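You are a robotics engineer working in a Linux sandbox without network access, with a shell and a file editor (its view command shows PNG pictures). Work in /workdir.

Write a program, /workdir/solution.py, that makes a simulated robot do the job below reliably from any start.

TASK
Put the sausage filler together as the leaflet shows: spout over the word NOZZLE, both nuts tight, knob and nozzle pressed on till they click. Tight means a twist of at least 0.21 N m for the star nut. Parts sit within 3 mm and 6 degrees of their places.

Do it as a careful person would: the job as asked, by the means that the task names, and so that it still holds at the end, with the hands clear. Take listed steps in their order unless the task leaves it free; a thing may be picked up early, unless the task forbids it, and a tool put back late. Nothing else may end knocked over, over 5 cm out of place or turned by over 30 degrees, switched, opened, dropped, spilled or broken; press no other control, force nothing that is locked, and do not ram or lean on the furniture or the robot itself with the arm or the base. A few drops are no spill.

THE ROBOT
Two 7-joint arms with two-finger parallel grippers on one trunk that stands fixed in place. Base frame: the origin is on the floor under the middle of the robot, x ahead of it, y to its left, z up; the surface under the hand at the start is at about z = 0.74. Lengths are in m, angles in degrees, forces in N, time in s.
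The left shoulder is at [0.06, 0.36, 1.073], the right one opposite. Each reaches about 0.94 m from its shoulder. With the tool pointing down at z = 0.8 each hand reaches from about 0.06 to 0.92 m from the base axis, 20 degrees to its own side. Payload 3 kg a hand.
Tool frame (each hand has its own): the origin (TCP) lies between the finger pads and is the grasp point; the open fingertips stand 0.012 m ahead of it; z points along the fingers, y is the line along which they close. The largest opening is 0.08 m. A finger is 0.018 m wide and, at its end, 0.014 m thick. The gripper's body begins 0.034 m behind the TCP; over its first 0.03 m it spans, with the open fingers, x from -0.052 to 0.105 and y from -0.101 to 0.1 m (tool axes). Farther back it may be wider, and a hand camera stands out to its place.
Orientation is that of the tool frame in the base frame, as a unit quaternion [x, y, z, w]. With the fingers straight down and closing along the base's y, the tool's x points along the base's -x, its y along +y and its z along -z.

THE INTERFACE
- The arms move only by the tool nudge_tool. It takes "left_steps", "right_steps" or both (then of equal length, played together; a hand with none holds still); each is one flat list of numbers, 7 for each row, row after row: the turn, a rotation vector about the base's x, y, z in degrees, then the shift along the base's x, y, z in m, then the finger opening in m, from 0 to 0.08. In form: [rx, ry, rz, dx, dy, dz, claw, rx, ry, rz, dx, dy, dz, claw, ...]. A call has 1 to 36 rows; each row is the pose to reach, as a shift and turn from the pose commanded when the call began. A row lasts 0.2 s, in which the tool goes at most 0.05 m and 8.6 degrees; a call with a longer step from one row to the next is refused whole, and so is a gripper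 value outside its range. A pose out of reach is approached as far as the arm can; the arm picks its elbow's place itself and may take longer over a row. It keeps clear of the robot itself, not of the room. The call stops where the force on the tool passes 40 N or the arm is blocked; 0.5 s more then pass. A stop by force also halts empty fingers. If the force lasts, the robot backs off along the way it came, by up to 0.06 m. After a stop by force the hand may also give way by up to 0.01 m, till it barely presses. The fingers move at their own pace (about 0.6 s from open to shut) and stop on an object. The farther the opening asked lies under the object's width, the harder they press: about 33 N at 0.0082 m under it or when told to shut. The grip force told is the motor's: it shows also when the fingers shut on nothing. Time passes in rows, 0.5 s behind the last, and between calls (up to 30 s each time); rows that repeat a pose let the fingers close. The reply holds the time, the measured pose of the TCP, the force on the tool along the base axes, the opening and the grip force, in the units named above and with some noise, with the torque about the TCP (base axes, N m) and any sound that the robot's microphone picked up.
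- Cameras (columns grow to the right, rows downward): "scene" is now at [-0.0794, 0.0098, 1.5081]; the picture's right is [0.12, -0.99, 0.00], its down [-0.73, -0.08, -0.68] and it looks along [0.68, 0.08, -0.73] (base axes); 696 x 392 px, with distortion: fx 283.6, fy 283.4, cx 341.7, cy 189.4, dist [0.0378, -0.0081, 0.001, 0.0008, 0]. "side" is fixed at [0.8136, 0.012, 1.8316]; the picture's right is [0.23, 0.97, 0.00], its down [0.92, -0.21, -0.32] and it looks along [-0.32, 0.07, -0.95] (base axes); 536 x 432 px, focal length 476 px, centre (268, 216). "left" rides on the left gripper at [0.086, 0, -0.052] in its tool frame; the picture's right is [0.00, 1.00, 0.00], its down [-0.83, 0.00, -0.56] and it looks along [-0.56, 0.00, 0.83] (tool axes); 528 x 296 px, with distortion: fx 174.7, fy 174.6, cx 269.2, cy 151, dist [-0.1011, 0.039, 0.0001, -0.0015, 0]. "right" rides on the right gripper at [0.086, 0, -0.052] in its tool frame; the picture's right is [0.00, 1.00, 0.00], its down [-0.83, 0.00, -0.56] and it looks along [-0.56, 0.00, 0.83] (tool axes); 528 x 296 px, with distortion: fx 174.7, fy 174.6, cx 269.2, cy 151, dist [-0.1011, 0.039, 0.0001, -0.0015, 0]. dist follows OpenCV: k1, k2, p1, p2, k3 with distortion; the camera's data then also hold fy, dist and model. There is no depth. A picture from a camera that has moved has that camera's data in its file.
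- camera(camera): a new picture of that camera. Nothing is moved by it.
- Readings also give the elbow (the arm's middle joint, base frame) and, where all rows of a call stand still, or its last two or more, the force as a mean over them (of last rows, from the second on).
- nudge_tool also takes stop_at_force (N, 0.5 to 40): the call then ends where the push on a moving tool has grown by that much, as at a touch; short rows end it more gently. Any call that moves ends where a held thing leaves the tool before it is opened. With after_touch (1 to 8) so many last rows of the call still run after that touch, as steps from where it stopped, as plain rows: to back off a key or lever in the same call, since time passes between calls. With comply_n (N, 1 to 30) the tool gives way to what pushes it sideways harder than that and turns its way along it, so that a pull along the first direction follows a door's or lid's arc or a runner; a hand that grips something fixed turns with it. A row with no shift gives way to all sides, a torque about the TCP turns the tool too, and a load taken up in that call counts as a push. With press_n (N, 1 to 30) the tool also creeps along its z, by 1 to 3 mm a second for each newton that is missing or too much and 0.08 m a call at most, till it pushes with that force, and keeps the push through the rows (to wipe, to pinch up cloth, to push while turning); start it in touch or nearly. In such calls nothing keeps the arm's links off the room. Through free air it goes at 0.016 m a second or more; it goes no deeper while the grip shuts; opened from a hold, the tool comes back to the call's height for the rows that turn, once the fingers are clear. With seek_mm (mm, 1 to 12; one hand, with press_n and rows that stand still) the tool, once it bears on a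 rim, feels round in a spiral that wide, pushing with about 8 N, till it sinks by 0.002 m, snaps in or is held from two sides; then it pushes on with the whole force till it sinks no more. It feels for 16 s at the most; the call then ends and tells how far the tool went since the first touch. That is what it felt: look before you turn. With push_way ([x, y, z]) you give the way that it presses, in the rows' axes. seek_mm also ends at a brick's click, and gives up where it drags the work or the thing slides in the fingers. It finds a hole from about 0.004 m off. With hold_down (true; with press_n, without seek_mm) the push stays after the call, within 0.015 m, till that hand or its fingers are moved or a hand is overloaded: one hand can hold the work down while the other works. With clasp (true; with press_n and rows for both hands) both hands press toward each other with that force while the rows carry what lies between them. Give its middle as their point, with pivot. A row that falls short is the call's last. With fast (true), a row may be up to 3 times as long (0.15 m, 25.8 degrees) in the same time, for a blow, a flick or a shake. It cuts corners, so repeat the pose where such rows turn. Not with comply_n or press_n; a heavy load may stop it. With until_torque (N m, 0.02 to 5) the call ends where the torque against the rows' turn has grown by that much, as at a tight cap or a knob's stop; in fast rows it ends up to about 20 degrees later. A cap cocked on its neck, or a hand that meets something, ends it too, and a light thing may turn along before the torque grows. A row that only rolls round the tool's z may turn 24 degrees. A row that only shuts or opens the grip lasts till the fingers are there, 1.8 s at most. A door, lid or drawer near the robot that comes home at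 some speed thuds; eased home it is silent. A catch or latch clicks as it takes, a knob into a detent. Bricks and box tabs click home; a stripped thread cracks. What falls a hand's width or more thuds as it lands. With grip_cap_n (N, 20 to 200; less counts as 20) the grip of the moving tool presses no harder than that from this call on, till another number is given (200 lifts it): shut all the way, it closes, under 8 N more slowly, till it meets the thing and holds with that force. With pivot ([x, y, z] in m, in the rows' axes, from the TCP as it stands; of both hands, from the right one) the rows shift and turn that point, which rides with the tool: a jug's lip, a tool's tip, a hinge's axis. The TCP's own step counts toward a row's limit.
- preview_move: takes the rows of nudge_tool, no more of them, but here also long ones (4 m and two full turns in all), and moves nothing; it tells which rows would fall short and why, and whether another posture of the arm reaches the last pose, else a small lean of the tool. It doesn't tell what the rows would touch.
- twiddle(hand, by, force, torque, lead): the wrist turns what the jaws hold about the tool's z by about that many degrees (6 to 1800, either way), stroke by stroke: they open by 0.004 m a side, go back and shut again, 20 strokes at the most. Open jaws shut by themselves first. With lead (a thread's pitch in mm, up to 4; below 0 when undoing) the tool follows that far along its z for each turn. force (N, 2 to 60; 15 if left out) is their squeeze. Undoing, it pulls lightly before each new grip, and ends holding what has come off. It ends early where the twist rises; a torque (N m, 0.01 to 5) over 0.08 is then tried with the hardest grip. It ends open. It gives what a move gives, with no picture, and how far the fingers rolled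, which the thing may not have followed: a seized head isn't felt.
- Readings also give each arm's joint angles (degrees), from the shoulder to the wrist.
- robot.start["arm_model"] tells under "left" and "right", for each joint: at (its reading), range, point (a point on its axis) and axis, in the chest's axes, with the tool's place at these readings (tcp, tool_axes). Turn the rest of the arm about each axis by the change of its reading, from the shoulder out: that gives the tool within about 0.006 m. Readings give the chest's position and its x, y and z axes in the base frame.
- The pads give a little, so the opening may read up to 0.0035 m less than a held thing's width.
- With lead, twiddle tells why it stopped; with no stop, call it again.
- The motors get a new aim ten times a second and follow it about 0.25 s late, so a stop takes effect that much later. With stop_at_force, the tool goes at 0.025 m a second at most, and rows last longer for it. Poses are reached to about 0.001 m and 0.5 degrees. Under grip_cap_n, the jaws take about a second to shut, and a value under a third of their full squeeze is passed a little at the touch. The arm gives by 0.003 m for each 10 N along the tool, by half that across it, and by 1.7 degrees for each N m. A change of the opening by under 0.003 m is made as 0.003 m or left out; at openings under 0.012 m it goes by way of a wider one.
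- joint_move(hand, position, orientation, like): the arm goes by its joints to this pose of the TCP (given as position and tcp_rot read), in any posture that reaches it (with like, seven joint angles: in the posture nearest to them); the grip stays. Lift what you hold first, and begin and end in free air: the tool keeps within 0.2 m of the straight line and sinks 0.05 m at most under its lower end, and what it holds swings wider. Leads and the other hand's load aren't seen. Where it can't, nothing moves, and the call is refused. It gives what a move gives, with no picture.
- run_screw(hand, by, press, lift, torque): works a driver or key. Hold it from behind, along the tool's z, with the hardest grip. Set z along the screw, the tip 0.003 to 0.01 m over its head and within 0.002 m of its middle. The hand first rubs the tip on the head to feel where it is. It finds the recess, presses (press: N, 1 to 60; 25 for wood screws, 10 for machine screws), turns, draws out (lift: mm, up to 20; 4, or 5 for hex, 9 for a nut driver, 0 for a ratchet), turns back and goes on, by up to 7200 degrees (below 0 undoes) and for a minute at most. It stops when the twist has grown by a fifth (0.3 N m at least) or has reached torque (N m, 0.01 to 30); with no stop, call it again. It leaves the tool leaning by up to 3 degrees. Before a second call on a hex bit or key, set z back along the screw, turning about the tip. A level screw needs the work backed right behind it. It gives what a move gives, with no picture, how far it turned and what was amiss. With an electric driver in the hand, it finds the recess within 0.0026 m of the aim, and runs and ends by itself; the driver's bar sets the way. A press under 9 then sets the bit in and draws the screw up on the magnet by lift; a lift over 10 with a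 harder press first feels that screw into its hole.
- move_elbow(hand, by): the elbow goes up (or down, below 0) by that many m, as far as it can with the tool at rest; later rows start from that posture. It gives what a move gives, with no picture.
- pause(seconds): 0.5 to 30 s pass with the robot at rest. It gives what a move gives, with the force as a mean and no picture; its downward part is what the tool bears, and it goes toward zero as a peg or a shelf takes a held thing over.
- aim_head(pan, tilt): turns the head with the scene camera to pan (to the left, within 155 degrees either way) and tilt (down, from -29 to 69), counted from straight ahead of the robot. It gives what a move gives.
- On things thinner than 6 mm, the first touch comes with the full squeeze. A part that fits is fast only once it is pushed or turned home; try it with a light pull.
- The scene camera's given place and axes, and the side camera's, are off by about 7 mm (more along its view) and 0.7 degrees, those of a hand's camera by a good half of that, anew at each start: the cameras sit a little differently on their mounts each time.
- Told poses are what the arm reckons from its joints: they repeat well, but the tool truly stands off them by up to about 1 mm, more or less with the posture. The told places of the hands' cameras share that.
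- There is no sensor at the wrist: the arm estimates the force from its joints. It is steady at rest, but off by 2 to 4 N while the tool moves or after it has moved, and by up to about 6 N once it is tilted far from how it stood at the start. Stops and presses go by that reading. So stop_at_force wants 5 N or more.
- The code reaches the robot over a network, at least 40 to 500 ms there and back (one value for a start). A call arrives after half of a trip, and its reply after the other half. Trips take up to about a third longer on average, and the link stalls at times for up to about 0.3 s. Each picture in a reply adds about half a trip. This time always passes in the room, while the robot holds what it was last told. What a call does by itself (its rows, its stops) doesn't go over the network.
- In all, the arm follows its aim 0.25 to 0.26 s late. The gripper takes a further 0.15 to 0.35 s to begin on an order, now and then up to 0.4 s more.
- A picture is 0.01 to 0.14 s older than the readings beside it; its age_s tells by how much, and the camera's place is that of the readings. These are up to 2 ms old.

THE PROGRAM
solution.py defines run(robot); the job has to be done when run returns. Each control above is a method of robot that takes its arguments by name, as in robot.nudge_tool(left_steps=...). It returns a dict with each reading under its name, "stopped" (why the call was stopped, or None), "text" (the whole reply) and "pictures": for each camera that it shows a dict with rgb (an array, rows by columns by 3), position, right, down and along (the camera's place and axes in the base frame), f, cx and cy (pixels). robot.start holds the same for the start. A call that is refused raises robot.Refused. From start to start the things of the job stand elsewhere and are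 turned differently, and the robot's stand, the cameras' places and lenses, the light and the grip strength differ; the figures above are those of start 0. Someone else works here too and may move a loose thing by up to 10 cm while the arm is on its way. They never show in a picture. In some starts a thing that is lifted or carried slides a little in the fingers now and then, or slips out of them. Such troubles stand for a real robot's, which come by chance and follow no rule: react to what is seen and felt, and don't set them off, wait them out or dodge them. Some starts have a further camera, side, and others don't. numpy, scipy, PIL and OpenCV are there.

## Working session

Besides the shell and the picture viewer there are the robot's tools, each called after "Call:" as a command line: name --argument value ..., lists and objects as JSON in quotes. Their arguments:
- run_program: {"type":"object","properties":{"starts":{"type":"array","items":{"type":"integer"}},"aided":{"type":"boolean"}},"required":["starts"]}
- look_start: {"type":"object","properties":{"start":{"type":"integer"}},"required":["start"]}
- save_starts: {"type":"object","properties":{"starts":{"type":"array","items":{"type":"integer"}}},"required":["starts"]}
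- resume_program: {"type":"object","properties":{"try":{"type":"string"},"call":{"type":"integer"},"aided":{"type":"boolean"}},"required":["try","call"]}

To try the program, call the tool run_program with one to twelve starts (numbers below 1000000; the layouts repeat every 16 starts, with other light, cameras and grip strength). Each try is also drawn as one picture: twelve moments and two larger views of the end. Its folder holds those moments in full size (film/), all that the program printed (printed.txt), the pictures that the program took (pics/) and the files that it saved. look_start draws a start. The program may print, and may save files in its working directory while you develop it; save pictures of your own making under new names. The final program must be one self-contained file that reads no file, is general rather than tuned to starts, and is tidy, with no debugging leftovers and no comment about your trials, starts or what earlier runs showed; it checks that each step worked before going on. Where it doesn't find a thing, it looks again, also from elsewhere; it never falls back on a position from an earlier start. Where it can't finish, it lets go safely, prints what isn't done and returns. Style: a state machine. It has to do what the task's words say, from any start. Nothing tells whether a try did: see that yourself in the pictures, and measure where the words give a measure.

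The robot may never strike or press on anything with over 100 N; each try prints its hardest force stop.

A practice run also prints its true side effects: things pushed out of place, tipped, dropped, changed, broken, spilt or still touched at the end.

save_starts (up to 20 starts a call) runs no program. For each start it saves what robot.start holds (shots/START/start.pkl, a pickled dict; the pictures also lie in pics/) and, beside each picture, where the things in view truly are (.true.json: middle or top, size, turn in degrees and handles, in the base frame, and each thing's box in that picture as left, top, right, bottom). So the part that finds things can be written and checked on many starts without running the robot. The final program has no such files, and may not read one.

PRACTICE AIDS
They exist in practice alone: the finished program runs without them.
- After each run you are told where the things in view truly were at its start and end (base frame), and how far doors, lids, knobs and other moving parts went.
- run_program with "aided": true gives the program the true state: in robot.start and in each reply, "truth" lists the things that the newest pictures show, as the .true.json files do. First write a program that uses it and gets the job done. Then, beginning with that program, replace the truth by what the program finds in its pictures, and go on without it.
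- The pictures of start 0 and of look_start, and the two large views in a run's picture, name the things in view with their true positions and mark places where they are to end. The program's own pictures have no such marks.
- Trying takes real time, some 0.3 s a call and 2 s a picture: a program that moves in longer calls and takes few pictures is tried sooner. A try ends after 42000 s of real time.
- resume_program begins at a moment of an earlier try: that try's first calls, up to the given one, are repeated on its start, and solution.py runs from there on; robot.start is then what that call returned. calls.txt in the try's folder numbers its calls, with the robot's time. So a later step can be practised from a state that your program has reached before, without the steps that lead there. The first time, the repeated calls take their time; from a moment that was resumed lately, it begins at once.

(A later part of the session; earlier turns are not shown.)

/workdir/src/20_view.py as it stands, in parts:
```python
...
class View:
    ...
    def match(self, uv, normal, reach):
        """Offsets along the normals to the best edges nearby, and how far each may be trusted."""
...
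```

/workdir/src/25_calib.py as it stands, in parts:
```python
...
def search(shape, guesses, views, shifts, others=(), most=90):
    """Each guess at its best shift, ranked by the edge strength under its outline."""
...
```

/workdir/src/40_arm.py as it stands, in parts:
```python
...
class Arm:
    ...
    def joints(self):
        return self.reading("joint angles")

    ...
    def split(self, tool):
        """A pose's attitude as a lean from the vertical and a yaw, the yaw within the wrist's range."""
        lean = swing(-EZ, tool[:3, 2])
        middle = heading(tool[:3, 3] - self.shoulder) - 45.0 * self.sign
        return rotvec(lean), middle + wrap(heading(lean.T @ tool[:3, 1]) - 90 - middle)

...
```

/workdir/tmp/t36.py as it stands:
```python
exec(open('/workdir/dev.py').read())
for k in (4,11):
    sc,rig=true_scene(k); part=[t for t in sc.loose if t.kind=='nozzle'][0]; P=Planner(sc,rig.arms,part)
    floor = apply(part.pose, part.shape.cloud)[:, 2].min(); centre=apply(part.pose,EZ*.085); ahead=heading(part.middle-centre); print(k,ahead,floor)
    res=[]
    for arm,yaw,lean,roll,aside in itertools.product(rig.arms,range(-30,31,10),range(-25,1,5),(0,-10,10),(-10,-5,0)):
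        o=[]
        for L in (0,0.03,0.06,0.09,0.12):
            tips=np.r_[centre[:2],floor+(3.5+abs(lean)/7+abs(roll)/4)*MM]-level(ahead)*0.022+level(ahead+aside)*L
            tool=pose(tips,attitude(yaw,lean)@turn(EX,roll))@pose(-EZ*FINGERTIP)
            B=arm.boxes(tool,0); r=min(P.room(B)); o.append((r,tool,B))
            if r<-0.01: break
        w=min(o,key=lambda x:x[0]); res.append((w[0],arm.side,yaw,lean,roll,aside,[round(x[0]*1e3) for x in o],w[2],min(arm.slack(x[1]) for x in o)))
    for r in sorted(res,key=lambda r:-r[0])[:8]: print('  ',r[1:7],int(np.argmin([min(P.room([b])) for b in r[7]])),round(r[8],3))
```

```bash
cd /workdir && awk '/== PLAN step8/{p=1} p' runs/032_start41/log.txt | grep -v camera | grep -vE '^  (stand|base|follow|load|left)' | cut -c1-200 | sed -n '18,100p'; head -3 runs/032_start41/joints.txt; cat devlog.py | head -60
```

```text
#632 t1476 nud r stop_at_force=10 p[ 546.5  -18.1 1000.7] F[3.5, -1.1, -1.0] w0.0427  
== INSERT step8 knob
#634 t1481 nud r stop_at_force=10 p[546.7 -18.4 999.2] F[3.0, -0.8, -0.7] w0.0427  
#635 t1483 nud r stop_at_force=10 p[546.7 -18.4 999.3] F[2.9, -1.0, -0.7] w0.0427  
#636 t1486 nud r stop_at_force=7.0 p[546.8 -18.1 985.2] F[2.0, -3.7, -0.5] w0.0427  stopped in row 14 (right hand): TOUCH
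#637 t1488 nud r press_n=28.0 p[547.1 -17.3 980.2] F[-5.5, -7.8, 26.6] w0.043  heard: snap
#638 t1490 nud r  p[546.9 -17.7 980.2] F[1.9, -2.1, 1.2] w0.043  
#640 t1493 nud r  p[546.8 -18.  978.6] F[1.5, 0.1, -1.9] w0.0559  
#641 t1496 nud r stop_at_force=12 p[ 547.4  -16.1 1024.2] F[0.3, -2.0, -2.9] w0.0559  
== CHECK step8 knob
#644 t1502 nud r  p[ 620.  -580.6 1070.1] F[2.5, 0.4, -0.9] w0.0559  
#646 t1507 nud l  p[ 537.3   -5.5 1091.7] F[-1.4, 3.4, 2.1] w0.08  
#649 t1511 nud l  p[ 554.7   -5.5 1092.2] F[1.1, 1.5, 2.8] w0.08  
  locate knob 0.31 off [0.4 0.6 0. ] ax[-0.015  0.002  1.   ] yaw-0.1 3
  check PLAN 
== PLAN step9 after call 650
== PICK step9 nozzle right direct=True cost11.1 room20 lean30 w26
#652 t1520 nud l  p[ 620.1  580.8 1070. ] F[-0.5, 3.7, 2.2] w0.08  
#654 t1524 nud r  p[ 492.1 -137.3  869.2] F[1.6, 0.3, -1.7] w0.0449  
#656 t1526 nud r  p[ 489.6 -138.   829.4] F[2.1, 2.9, -0.8] w0.0449  
#658 t1529 nud r  p[ 489.7 -136.7  794.2] F[0.6, 1.8, -1.8] w0.0449  
#660 t1531 nud r stop_at_force=10 p[ 489.8 -137.9  794.2] F[0.9, 1.8, -1.6] w0.0449  
#661 t1532 nud r stop_at_force=10 p[ 489.  -137.8  794.4] F[2.3, 1.8, -1.0] w0.0449  
#662 t1535 nud r stop_at_force=7.0 p[ 489.  -137.1  769.7] F[0.1, 2.4, -0.7] w0.0449  
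#663 t1537 nud r  p[ 489.  -137.1  769.7] F[0.5, 2.3, -1.1] w0.0247  
#664 t1539 nud r stop_at_force=11 p[ 488.9 -137.1  794.8] F[1.2, 2.0, -3.7] w0.0247  
== AIM step9 nozzle
#667 t1546 nud r  p[455.4 -21.1 841.6] F[1.0, -1.2, -2.0] w0.0247  
#670 t1554 nud l  p[ 547.   -18.2 1026.9] F[-0.6, 1.5, 2.1] w0.0  
#671 t1556 nud l  p[ 547.1  -18.  1024.5] F[-0.2, 0.5, 2.1] w0.0  
#672 t1560 nud l stop_at_force=7.0 p[ 546.2  -18.8 1003. ] F[-2.4, 3.1, 3.8] w0.0  stopped in row 18 (left hand): TOUCH
#673 t1564 nud l press_n=29.0 hold_down=True p[ 546.5  -18.8 1002.8] F[-1.6, 3.7, 29.5] w0.0  
#674 t1566 nud r stop_at_force=10 p[454.6 -19.9 842. ] F[3.1, -1.5, -2.0] w0.0247  
#675 t1567 nud r stop_at_force=10 p[455.2 -20.9 842. ] F[2.8, -1.2, -2.7] w0.0247  
#677 t1572 nud r stop_at_force=10 p[460.8 -20.2 791.9] F[3.7, -2.1, -1.7] w0.0247  
#678 t1573 nud r stop_at_force=10 p[459.5 -19.4 791.1] F[3.2, -2.8, -2.3] w0.0247  
#680 t1577 nud r stop_at_force=10 p[467.  -20.3 791.9] F[2.5, -0.5, -0.4] w0.0247  
#681 t1578 nud r stop_at_force=10 p[466.  -19.  791.9] F[3.4, -0.5, -1.0] w0.0247  
== INSERT step9 nozzle
#683 t1582 nud r stop_at_force=10 p[467.5 -20.1 791.9] F[2.9, -0.3, -1.9] w0.0247  
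#684 t1584 nud r stop_at_force=10 p[467.2 -19.2 791.9] F[3.8, -0.7, -2.6] w0.0247  
#685 t1586 nud r stop_at_force=7.0 p[470.8 -19.6 790.9] F[3.3, -1.3, -2.6] w0.0247  stopped in row 6 (right hand): TOUCH
#686 t1589 nud r press_n=8.0 seek_mm=4 p[479.2 -19.5 790.1] F[1.2, -0.2, -0.5] w0.0247  the right tool went since the first touch: [0.0081, -0.0002, -0.0004] | stopped in row 12 (right hand): it sank 
#687 t1590 nud r  p[479.2 -19.5 790.1] F[2.4, -0.5, 0.0] w0.0247  
#689 t1592 nud r press_n=28.0 p[485.1 -19.2 790.2] F[-23.4, -5.3, 3.9] w0.0248  heard: snap
#690 t1594 nud r  p[485.2 -19.3 790.1] F[-8.4, -2.2, 1.9] w0.0247  
#691 t1596 nud l  p[ 546.1  -18.1 1003.9] F[-0.2, 3.4, 1.3] w0.0  
#693 t1599 nud r  p[485.3 -19.3 790.1] F[1.6, -0.3, 0.5] w0.0377  
#694 t1602 nud r stop_at_force=12 p[476.9 -19.4 818.8] F[2.9, -1.4, -1.1] w0.0377  right hand out of reach, approached as far as the arm can: row 8 (row 8: the arm would meet the other arm; short by 0
== CHECK step9 nozzle
#696 t1603 nud l  p[ 546.3  -18.2 1003.8] F[0.1, 2.0, 1.1] w0.0  
#697 t1605 nud l  p[ 546.5  -18.1 1044.2] F[-1.1, 0.0, 1.3] w0.0  
#699 t1611 nud l  p[ 620.7  581.4 1070.2] F[-0.6, 2.1, -0.5] w0.0  
#700 t1614 joi l position=[0.6207, 0.5814, 1.0702] orientation=[-0.0009999910001214983, 0.9999910001214982, -0.003999964000485993, -0.0009999910001214983] like=[-31.51681512174472, 20.0, 10.0, 95.0, 0
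#701 preview right hand would fall short: row 5, 6, 7, 8, 9, 10, 11 (row 5: joint 5, 6 at its end (1 is at the shoulder); short by 0.012 m and 5.0 degrees; another posture of the arm reaches the last 
#702 t1619 nud r  p[475.8 -20.7 929.2] F[1.2, -1.9, -0.8] w0.08  right hand out of reach, approached as far as the arm can: row 5 (row 5: joint 5, 6 at its end (1 is at the shoulder); short by 0.014 m
#703 preview right hand would fall short: row 4, 5, 6, 7, 8, 9, 10, 11, 12, 13, 14, 15, 16, 17, 18, 19, 20, 21, 22, 23, 24, 25, 26, 27, 28, 29 (row 4: joint 5, 6 at its end (1 is at the shoulder); sho
#704 t1620 nud r  p[475.8 -22.2 939.3] F[2.2, -1.9, -1.4] w0.08  right hand out of reach, approached as far as the arm can: row 1 (row 1: joint 5, 6 at its end (1 is at the shoulder); short by 0.014 m
  locate nozzle 0.40 off [-1.6  0.6  1.3] ax[0.027 0.016 0.999] yaw0.4 1
  check PLAN 
== PLAN step10 after call 704
== REVIEW step10 nozzle
#705 preview right hand would fall short: row 1, 2, 3, 4, 5, 6, 7, 8 (row 1: joint 5, 6 at its end (1 is at the shoulder); short by 0.009 m and 0.0 degrees; another posture of the arm reaches the last
#706 t1624 nud r  p[474.3 -23.4 949.1] F[1.9, -2.3, -1.9] w0.08  right hand out of reach, approached as far as the arm can: row 1 (row 1: joint 5, 6 at its end (1 is at the shoulder); short by 0.013 m
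#707 preview right hand would fall short: row 3, 4, 5, 6, 7, 8, 9, 10, 11, 12, 13 (row 3: joint 5, 6 at its end (1 is at the shoulder); short by 0.011 m and 6.0 degrees; another posture of the arm rea
#708 t1625 nud r  p[474.3 -24.4 959.4] F[2.3, -0.1, -1.6] w0.08  right hand out of reach, approached as far as the arm can: row 1 (row 1: joint 5, 6 at its end (1 is at the shoulder); short by 0.014 m
#709 preview right hand would fall short: row 3, 4, 5, 6, 7, 8, 9, 10, 11, 12, 13, 14, 15, 16, 17, 18, 19, 20, 21, 22, 23, 24, 25 (row 3: joint 5, 6 at its end (1 is at the shoulder); short by 0.004 m
#710 t1627 nud r  p[474.  -25.9 968.9] F[2.0, -0.7, -2.8] w0.08  right hand out of reach, approached as far as the arm can: row 1 (row 1: joint 5, 6 at its end (1 is at the shoulder); short by 0.014 m
#711 t1630 joi r position=[0.48783484266007854, -0.006718837591491528, 1.1677025264167686] orientation=[0.9330127018922193, -0.24999999999999978, 0.2499999999999999, 0.0669872981077807] like=[29.67793
  locate nut 0.00 off [0. 0. 0.] ax[-0. -0.  1.] yaw-0.0 0
  locate nut 0.00 off [0. 0. 0.] ax[-0. -0.  1.] yaw-0.0 0
  locate knob 0.00 off [0. 0. 0.] ax[-0. -0.  1.] yaw0.0 0
  locate nozzle 0.00 off [0. 0. 0.] ax[-0.  0.  1.] yaw-0.0 0
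#713 t1638 nud r  p[ 620.6 -582.  1070.2] F[3.5, -0.9, -2.3] w0.08  
1 l [0.62 0.58 1.07] [-11   9 -11 107   2  64 -23] [0.19 0.4  1.37]
2 r [ 0.62 -0.58  1.07] [-10  10 -12 107   2  64 -23] [ 0.19 -0.4   1.37]
3 r [ 0.62 -0.58  1.07] [-10   9 -12 107   2  64 -23] [ 0.19 -0.4   1.37]

# ---- development logging
import pickle, traceback, time as _time, sys as _sys
np.set_printoptions(precision=4, suppress=True, linewidth=170)
T0=_time.time(); LOG=[]; LOGF=open('log.txt','w'); JOB=[None]; JF=open('joints.txt','w',buffering=1)
def note(*a):
    print(*a,file=LOGF); LOGF.flush()
def mm(v): return np.round(np.asarray(v)*1e3,1)
def show(p): return 'None' if p is None else f"{mm(p[:3,3])} ax{np.round(p[:3,2],3)} yaw{heading(p[:3,0]):.1f}"
_call=Rig.call
def _logged(self,tool,**kw):
    r=_call(self,tool,**kw)
    self.n=getattr(self,'n',0)+1
    if r.get('truth'): self.truth=r['truth']
    side='left' if ('left_steps' in kw or kw.get('hand')=='left' or kw.get('camera')=='left') else 'right'
    if tool=='camera':
        c=kw['camera']; arm=getattr(self,c,None); j=JOB[0]
        things=[(t.kind,None if t.pose is None else t.pose.copy(),w) for w,g in (('fix',j.scene.fixtures),('fit',j.scene.fitted),('loose',j.scene.loose)) for t in g] if j and j.scene else []
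        if LOG: LOG[-1].setdefault('after',things)
        LOG.append(dict(n=self.n,side=c,pic=r['pictures'][c],tool=arm and arm.pose,opening=arm and arm.opening,mount=arm and arm.mount,grey=arm and arm.grey,truth=r.get('truth'),things=things,held=j and j.load and (j.load.part.kind,j.load.held.copy())))
        note(f'#{self.n} camera {c} [{len(LOG)-1}]')
    elif tool=='preview_move':
        if 'every row' not in r['text']: note(f"#{self.n} preview {r['text'][:260]}")
    else:
        std=('time','left_','right_','chest','head pan','left joints','right joints','truth')
        extra=' | '.join(l for l in r['text'].split('\n') if not l.startswith(std+('stops so far',))).replace('; the commanded pose now lies on the row\'s line, as far along as the tool got','').replace('the force on the tool changed by as much as was asked','TOUCH')
        o=' '.join(f'{k}={round(v,2) if isinstance(v,float) else v}' for k,v in kw.items() if not k.endswith('steps') and k not in('hand','push_way'))
        note(f"#{self.n} t{r.get('time'):.0f} {tool[:3]} {side[0]} {o or ''} p{mm(r.get(side+'_position'))} F{r.get(side+'_contact_force')} w{r.get(side+'_width')} {'Mz'+str(r.get(side+'_moment')[2])+' G'+str(r.get(side+'_finger_force')) if JOB[0].done in (6,7) else ''} {extra[:300]}")
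        print(self.n,side[0],np.round(r.get(side+'_position'),3),np.round(r.get(side+'_joint angles')).astype(int),np.round(r.get(side+'_elbow'),2),file=JF)
    return r
Rig.call=_logged
NAMES={'head':'outlet head','ring':'sealing ring','barrel':'filler barrel','plunger':'plunger','bar':'cross bar','bush':'guide bush','nut':'star nut','knob':'plunger knob','nozzle':'filling nozzle','stand':'filler stand'}
def terr(j,t):
    T=[x for x in getattr(j.rig,'truth',[]) if x['name']==NAMES.get(t.kind)]
    if not T or t.pose is None: return ''
    x=min(T,key=lambda x:np.linalg.norm(np.array(x['centre'])-t.middle)); return f"err{np.round((t.middle-x['centre'])*1e3)} tilt{t.tilt:.0f}/{x['tilt']}"+(f" tyaw{x['yaw']+90}" if t.kind in('head','stand') else '')
def _wrap(cls,name,after):
    f=getattr(cls,name)
    def g(self,*a,**k):
        r=f(self,*a,**k); after(self,r,*a); return r
    setattr(cls,name,g)
def _state(name):
    f=getattr(Job,name)
    def g(self):
        if name not in ('plan',): note(f'== {name.upper()} step{self.done} {self.part.kind if self.part else ""}'+(f' {self.choice.arm.side} direct={self.choice.direct} cost{self.choice.cost:.1f} room{self.choice.room*1e3:.0f} lean{angle((self.part.pose@self.choice.grasp.pose)[:3,2],-EZ):.0f} w{self.choice.grasp.width*1e3:.0f}' if name=='pick' else ''))
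        if name=='plan':
            SNAP[self.rig.n]=snap(self)
            note(f'== PLAN step{self.done} after call {self.rig.n}'); print('wall',self.done,round(_time.time()-T0),'cpu',round(_time.process_time()),file=JF)
        try: return f(self)
        except (Setback,self.rig.robot.Refused) as e: note('!! SETBACK',e); raise
        except Exception: note(traceback.format_exc()); raise
    setattr(Job,name,g)
SNAP={}
def snap(j):
    s=j.scene; return dict(done=j.done,board=s.board,arms=[(a.mount,a.grey,a.offset,a.claw) for a in j.arms],things=[(t.kind,None if t.pose is None else t.pose.copy(),w,t.sure) for w,g in (('fix',s.fixtures),('fit',s.fitted),('loose',s.loose)) for t in g])
for _s in State:
    if _s is not State.END: _state(_s.name.lower())
SCORES=[]
def _spy(name):
    f=globals()[name]
```

```bash
cd /workdir && awk '$1>=640 && $1<=713 && $2=="r"' runs/032_start41/joints.txt | awk 'NR%2==1' | head -30; grep -E '^#(694|701|711) ' runs/032_start41/log.txt | cut -c150-520; sed -n '60,200p' devlog.py; cat build.sh
python3 - <<'EOF'
import glob,re,numpy as np
print('min joint6 / max |joint5| per run')
for f in sorted(glob.glob('/workdir/runs/03[012]_start*/joints.txt')):
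    J=[]
    for l in open(f):
        m=re.match(r'(\d+) ([lr]) \[([^\]]*)\] \[([^\]]*)\]',l)
        if m: J.append([int(m.group(1))]+[float(x) for x in m.group(4).split()])
    J=np.array(J); k=J[:,6].argmin()
    print(f[14:25],int(J[k,0]),J[k,1:].astype(int),'| max5',int(np.abs(J[:,5]).max()),end='\n') if J[k,6]<25 else None
EOF
```

```text
640 r [ 0.547 -0.018  0.979] [ 19  15  17 113  -7  54 -20] [ 0.2  -0.28  1.36]
644 r [ 0.62  -0.581  1.07 ] [-12  10 -11 107   2  64 -23] [ 0.19 -0.4   1.37]
656 r [ 0.49  -0.138  0.829] [  10   16   18  141   83   17 -127] [ 0.22 -0.31  1.35]
660 r [ 0.49  -0.138  0.794] [  10   23   18  138   90   16 -137] [ 0.25 -0.3   1.33]
662 r [ 0.489 -0.137  0.77 ] [  10   27   18  135   97   15 -144] [ 0.27 -0.3   1.32]
664 r [ 0.489 -0.137  0.795] [  10   23   18  138   91   15 -138] [ 0.25 -0.3   1.33]
674 r [ 0.455 -0.02   0.842] [ 44  33  14 116 117 -33 -70] [ 0.22 -0.18  1.3 ]
677 r [ 0.461 -0.02   0.792] [ 51  38   6 117 110 -26 -60] [ 0.22 -0.15  1.27]
680 r [ 0.467 -0.02   0.792] [ 49  39   8 115 111 -27 -63] [ 0.22 -0.15  1.27]
683 r [ 0.468 -0.02   0.792] [ 49  39   8 115 111 -28 -63] [ 0.22 -0.16  1.27]
685 r [ 0.471 -0.02   0.791] [ 48  39   8 115 111 -27 -63] [ 0.23 -0.16  1.27]
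687 r [ 0.479 -0.02   0.79 ] [ 46  40  10 113 112 -28 -66] [ 0.24 -0.16  1.26]
690 r [ 0.485 -0.019  0.79 ] [ 43  41  12 111 112 -29 -68] [ 0.24 -0.16  1.26]
694 r [ 0.477 -0.019  0.819] [ 43  37  12 112 117 -30 -73] [ 0.23 -0.17  1.28]
704 r [ 0.476 -0.022  0.939] [  68   25  -22  107  163  -33 -118] [ 0.17 -0.18  1.33]
708 r [ 0.474 -0.024  0.959] [  71   22  -26  108  164  -33 -120] [ 0.16 -0.19  1.34]
711 r [0.51  0.165 1.015] [  52   19    2  113   80    6 -117] [ 0.17 -0.21  1.35]
row 8: the arm would meet the other arm; short by 0.005 m and 0.0 degrees)
grees; another posture of the arm reaches the last pose)
499999999999999, 0.0669872981077807] like=[29.677938008349685, 20.0, 10.0, 95.0, 0.0, 65.0, -110.32206199165034] p[ 510.   164.9 1014.6] F[3.2, 2.9, -3.3] w0.08  stopped (right hand): the force on the tool passed its limit at 68 N (the readings are from after the stop); the commanded pose is now the measured one
    f=globals()[name]
    def g(*a,**k):
        r=f(*a,**k); SCORES.append((name[0],r)); return r
    globals()[name]=g
_spy('merit'); _spy('agreement')
def last(c): return next((round(float(v),2) for n,v in SCORES[::-1] if n==c),None)
_wrap(Worker,'follow',lambda j,r,p,v,l,w: note('  follow',p.kind,[round(float(v),2) for n,v in SCORES[-2:]],show(p.pose),terr(j,p)))
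_wrap(Worker,'look_closely',lambda j,r,p: note('  closely',p.kind,r>SEEN,round(r,2),show(p.pose),terr(j,p)))
_wrap(Worker,'see_load',lambda j,r,v: note(f'  load {r:.2f}',show(j.load.held),terr(j,j.load.part)))
_wrap(Worker,'track_stand',lambda j,r,v,*a: note('  stand',r,[round(float(v),2) for n,v in SCORES[-2:]],show(j.scene.stand.pose),terr(j,j.scene.stand)))
_wrap(Worker,'notice_changes',lambda j,r,v,p: [note('  doubt',t.kind,terr(j,t)) for t in j.scene.loose if not t.sure])
_wrap(Worker,'take_stock',lambda j,r,*a: [note('  stock',t.kind,t.sure,show(t.pose)) for t in r.fitted+r.fixtures+r.loose])
_wrap(Job,'see_seat',lambda j,r,v: note('  base',show(j.scene.base(j.step).pose)))
_wrap(Job,'way_left',lambda j,r,p: j.step.kind=='nut' and not j.load or note(f'  left {r*1e3:.1f}',mm((inverse(j.scene.seat(j.step))@p)[:2,3])))
_wrap(Job,'check',lambda j,r: note('  check',r.name,terr(j,j.part)))
_wrap(Job,'locate',lambda j,r,s,p,v: note(f'  locate {p.kind} {r[1]:.2f} off',show(inverse(j.scene.seat(s))@r[0]),len(v)))
_wrap(Job,'see_nut',lambda j,r,a,n: note(f'  nut gap {r[0]*1e3:.1f} spin {r[1]%72:.0f}'))
RESUME=None
def run(robot):
    j=JOB[0]=Job(robot); j.rig.n=0
    if RESUME:
        R=min(RESUME,key=lambda R:abs(R['time']-robot.start['time']))
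        if R.get('stop'):
            _plan=j.plan
            j.plan=lambda: State.END if j.done>=R['stop'] else _plan()
        g={w:[] for w in('fix','fit','loose')}
        for k,p,w,s in R['things']: t=Thing(k,None if p is None else np.array(p)); t.sure=s; g[w].append(t)
        sc=Scene(np.array(R['board']),g['fix'][0].pose,g['fit'][0].pose); sc.fixtures,sc.fitted,sc.loose,sc.stand=g['fix'],g['fit'],g['loose'],g['fit'][0]
        for a,(m,gr,o,c) in zip(j.arms,R['arms']): a.mount,a.grey,a.offset,a.claw=np.array(m),np.array(gr),np.array(o),c
        j.done=R['done']
        def sv(): j.scene=sc; return State.PLAN
        j.survey=sv
    try: j.run()
    except Exception: note(traceback.format_exc()); print(traceback.format_exc()[-600:])
    finally: pickle.dump(LOG,open('log.pkl','wb')); pickle.dump(SNAP,open('snap.pkl','wb'))
#!/bin/bash
# build.sh [run_folder:call[:stop_step] ...] : library + logging (+ resume states) -> solution.py
cd /workdir; cat src/[0-9]*.py devlog.py > solution.py
if [ -n "$1" ]; then python3 - "$@" >> solution.py <<'P'
import pickle,sys,glob,numpy as np
def c(x):
    if isinstance(x,np.ndarray): return x.tolist()
    if isinstance(x,(list,tuple)): return [c(y) for y in x]
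    if isinstance(x,dict): return {k:c(v) for k,v in x.items()}
    return x.item() if isinstance(x,np.generic) else x
out=[]
for a in sys.argv[1:]:
    a=a.split(':'); d=glob.glob(f'/workdir/runs/{a[0]}')[0]
    S=pickle.load(open(d+'/snap.pkl','rb'))[int(a[1])]
    S['time']=[float(l.split()[1]) for l in open(d+'/calls.txt') if l.split()[0]==a[1]][0]; S['stop']=int(a[2]) if a[2:] else 0
    out.append(c(S))
print('RESUME=',out)
P
fi
python3 -c "import ast;ast.parse(open('solution.py').read())"
min joint6 / max |joint5| per run
030_start16 550 [ 82  42 -36 127  12   3  46] | max5 45
030_start17 697 [ 58  39 -21 117 -23   9  67] | max5 48
030_start18 119 [ 32  15   0 160  -2   5 -27] | max5 44
030_start19 618 [ 70  48 -42 122 -45 -10  92] | max5 54
030_start20 85 [   7   54    4   95  -43   -2 -124] | max5 63
030_start21 1970 [ 79  47 -49 136 -40 -22  83] | max5 85
030_start23 527 [ 10  17   0 161  -9   2  17] | max5 79
030_start24 512 [ 17  11  -1 169  -2   0 -21] | max5 80
030_start25 612 [ 94  40 -38 135  57   0   8] | max5 95
030_start26 330 [ 14  10  -1 170   5   0 -25] | max5 147
030_start27 78 [ 17  40   0 119 -10   0  12] | max5 57
031_start28 683 [ 64  36 -36 147 -17 -19  54] | max5 78
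031_start29 108 [ 15  22  -3 143   5  14 -31] | max5 61
031_start30 149 [ -9  44   8 118   9 -13 -17] | max5 45
031_start31 142 [ 11  14   2 162  -5   4   2] | max5 120
031_start32 628 [ 82  42 -35 127  16   2  41] | max5 44
031_start33 616 [ 66  41 -28 119 -12   5  60] | max5 46
031_start34 825 [ 77  30 -18 146  65 -16  -4] | max5 66
031_start35 745 [ 54  44 -23 126 -19 -22  36] | max5 63
031_start36 691 [ 46  46   1 113  -4 -10   1] | max5 54
031_start37 385 [ 30  11  -2 169  -9  -1 -23] | max5 121
031_start38 252 [  11   44  -16  115  -18   -8 -146] | max5 90
031_start39 623 [ 10  17  -1 161 -12   1  18] | max5 46
032_start40 373 [ 17  11  -2 169  -3   0 -20] | max5 55
032_start41 674 [ 44  33  14 116 117 -33 -70] | max5 164
032_start42 138 [  0  11   0 169  -4  -1 -76] | max5 144
032_start43 747 [ 95  34 -49 147 -31  -8  85] | max5 84
032_start44 88 [  33   23   -8  142  -28    4 -126] | max5 122
032_start45 648 [ 74  46 -34 120 -46 -12  77] | max5 97
032_start46 166 [ -8  44   8 118  10 -12 -17] | max5 48
032_start47 170 [  2  14   7 162 -19   5  11] | max5 120
032_start48 558 [ 84  43 -36 126  23   4  37] | max5 46
032_start49 598 [ 66  41 -28 119 -11   6  59] | max5 50
032_start50 306 [ -5  30   3 133   4   2  -8] | max5 59
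032_start51 542 [ 36  36 -11 129 -36  -7  44] | max5 55
```

```bash
cd /workdir && cat t36.py && sed -n '/^def job_at/,/^def /p' dev.py && sed -n '/^class FakeRobot/,$p' dev.py | head -50; cat ed.py; python3 - <<'EOF'
import glob,re
for f in sorted(glob.glob('/workdir/runs/03[012]_start*/log.txt')):
    st=''
    for l in open(f):
        if l.startswith('=='): st=l.strip()[:28]
        if ' joi ' in l and 'position=[0.62' not in l and 'position=[0.619' not in l: print(f[14:25],st,re.search(r'p\[[^\]]*\] F\S+ \S+ \S+ w\S+',l).group(0))
EOF
```

```text
exec(open('/workdir/dev.py').read())
L=load('025_start4'); j=job_at('025_start4',len(L)-1)
S=pickle.load(open('runs/025_start4/snap.pkl','rb')); s=S[max(S)]
g={w:[] for w in('fix','fit','loose')}
for k,p,w,su in s['things']: g[w].append(Thing(k,p))
sc=j.scene; sc.fixtures,sc.fitted,sc.loose,sc.stand=g['fix'],g['fit'],g['loose'],g['fit'][0]; j.done=s['done']
part=j.parts_in_order()[0]; print(part.kind,part.middle,part.tilt,sc.fitted[1].pose[:3,3],sorted(S))
c=j.best_plan(j.scene,j.step,part); print(c and (c.arm.side,c.cost,c.direct,c.room,angle((part.pose@c.grasp.pose)[:3,2],-EZ),(part.pose@c.grasp.pose)[:3,3],(part.pose@c.grasp.pose)[:3,1]))
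P=Planner(sc,j.arms,part)
gs=relay_grasps(part); print(len(gs), sorted(round(P.pick_cost(j.arms[0],g),1) for g in gs)[:20])
print(sorted([round(P.room(j.arms[0].boxes(part.pose@g.pose,g.width+PLAY))[0]*1e3,1) for g in gs])[-20:])
def job_at(run,i,after=True):
    """a Job as it stood after picture i of the run"""
    L=load(run); k=int(run.split('start')[1])%16; j=Job(FakeRobot(k)); e=L[i]
    S=pickle.load(open(glob.glob(f'/workdir/runs/{run}*/snap.pkl')[0],'rb')); s=S[max([n for n in S if n<=e['n']] or [min(S)])]
    g={w:[] for w in('fix','fit','loose')}
    for kind,p,w in (e['after'] if after and e.get('after') else e['things']): g[w].append(Thing(kind,p))
    sc=Scene(s['board'],g['fix'][0].pose,g['fit'][0].pose); sc.fixtures,sc.fitted,sc.loose,sc.stand=g['fix'],g['fit'],g['loose'],g['fit'][0]
    j.scene=sc; j.done=len(sc.fitted)-1
    for a in j.arms: put(a,e['tool'] if a.side==e['side'] else pose([0.62,0.58*a.sign,1.07],attitude()),e['opening'] if a.side==e['side'] else 0.08)
    j.hand=getattr(j.rig,e['side'])
    if e['held']:
        part=min([t for t in sc.loose if t.kind==e['held'][0]],key=lambda t:np.linalg.norm(t.middle-e['tool'][:3,3])); j.load=Load(j.hand,part,e['held'][1]); j.part=part; j.hand.claw=0.0
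    return j
def put(a,t,opening=None):
class FakeRobot:
    def __init__(s,k): s.start=pickle.load(open(f'/workdir/shots/{k}/start.pkl','rb'))
def true_scene(k):
    _,st=pickle.load(open('/workdir/tmp/surveys.pkl','rb'))[k]; B,Lf=pickle.load(open('/workdir/tmp/boards.pkl','rb'))[k]
    sc=Scene(B,Lf,st)
    for kind,p,a in pickle.load(open('/workdir/tmp/trueposes.pkl','rb'))[k]:
        if angle(p[:3,2],EZ)<4: p=turned(p,swing(p[:3,2],EZ),p[:3,3]); p[2,3]=B[2,3]+{'ring':0.008,'bar':0.014}.get(kind,0)
        if kind=='barrel' and angle(p[:3,2],EZ)>60 and p[0,2]>0.5: p=p@at_mm(0,0,105,turn(EX,180))
        sc.loose.append(Thing(kind,p))
        if kind in('ring','bar'): sc.fixtures.append(Thing(kind+' rests',pose([*p[:2,3],B[2,3]])))
    sc.fixtures.append(Thing('holder',st@at_mm(-150,-200)))
    return sc,Rig(FakeRobot(k))
def V(e): return View(e['pic'],e['mount'],e['opening'],e.get('grey') if e.get('grey') is not None else (0,0,0))
def things_of(e,after=True): return [(k,p) for k,p,w in (e.get('after') if after and e.get('after') else e['things']) if p is not None]
def job_at(run,i,after=True):
    """a Job as it stood after picture i of the run"""
    L=load(run); k=int(run.split('start')[1])%16; j=Job(FakeRobot(k)); e=L[i]
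    S=pickle.load(open(glob.glob(f'/workdir/runs/{run}*/snap.pkl')[0],'rb')); s=S[max([n for n in S if n<=e['n']] or [min(S)])]
    g={w:[] for w in('fix','fit','loose')}
    for kind,p,w in (e['after'] if after and e.get('after') else e['things']): g[w].append(Thing(kind,p))
    sc=Scene(s['board'],g['fix'][0].pose,g['fit'][0].pose); sc.fixtures,sc.fitted,sc.loose,sc.stand=g['fix'],g['fit'],g['loose'],g['fit'][0]
    j.scene=sc; j.done=len(sc.fitted)-1
    for a in j.arms: put(a,e['tool'] if a.side==e['side'] else pose([0.62,0.58*a.sign,1.07],attitude()),e['opening'] if a.side==e['side'] else 0.08)
    j.hand=getattr(j.rig,e['side'])
    if e['held']:
        part=min([t for t in sc.loose if t.kind==e['held'][0]],key=lambda t:np.linalg.norm(t.middle-e['tool'][:3,3])); j.load=Load(j.hand,part,e['held'][1]); j.part=part; j.hand.claw=0.0
    return j
def put(a,t,opening=None):
    R=a.rig.readings; R[a.side+'_position']=t[:3,3].copy(); R[a.side+'_tcp_rot']=Rotation.from_matrix(t[:3,:3]).as_quat(); a.offset=np.zeros(3)
    R[a.side+'_joint angles']=[0,20,0,100,0,60,a.sign*(a.split(t)[1]-heading(t[:3,3]-a.shoulder))]
    if opening is not None: R[a.side+'_width']=opening; a.claw=opening
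def sub(p,a,b):
    p='/workdir/src/'+[f for f in __import__('os').listdir('/workdir/src') if f.startswith(p)][0] if p[0].isdigit() else p
    s=open(p).read(); assert s.count(a)>=1,(p,a[:70]); open(p,'w').write(s.replace(a,b))
def redef(p,name,new,indent='    '):
    """replace a whole def (method by default) by new text"""
    import re,os
    p='/workdir/src/'+[f for f in os.listdir('/workdir/src') if f.startswith(p)][0]; s=open(p).read()
    m=re.search(r'^'+indent+r'def '+name+r'\(.*\n(?:(?:'+indent+r' .*)?\n)*',s,re.M); assert m,name
    old=m.group(0); tail=old[len(old.rstrip('\n')):]
    open(p,'w').write(s[:m.start()]+(new.strip('\n')+tail if new.strip() else '')+s[m.end():])
030_start21 == SEARCH step0 head p[ 618.9 -580.5 1070.3] F[0.0, 0.0, 0.1] w0.0179
031_start36 == CHECK step9 nozzle p[ 619.   579.9 1070.1] F[0.1, 0.5, -2.1] w0.0377
032_start41 == REVIEW step10 nozzle p[ 510.   164.9 1014.6] F[3.2, 2.9, -3.3] w0.08
```

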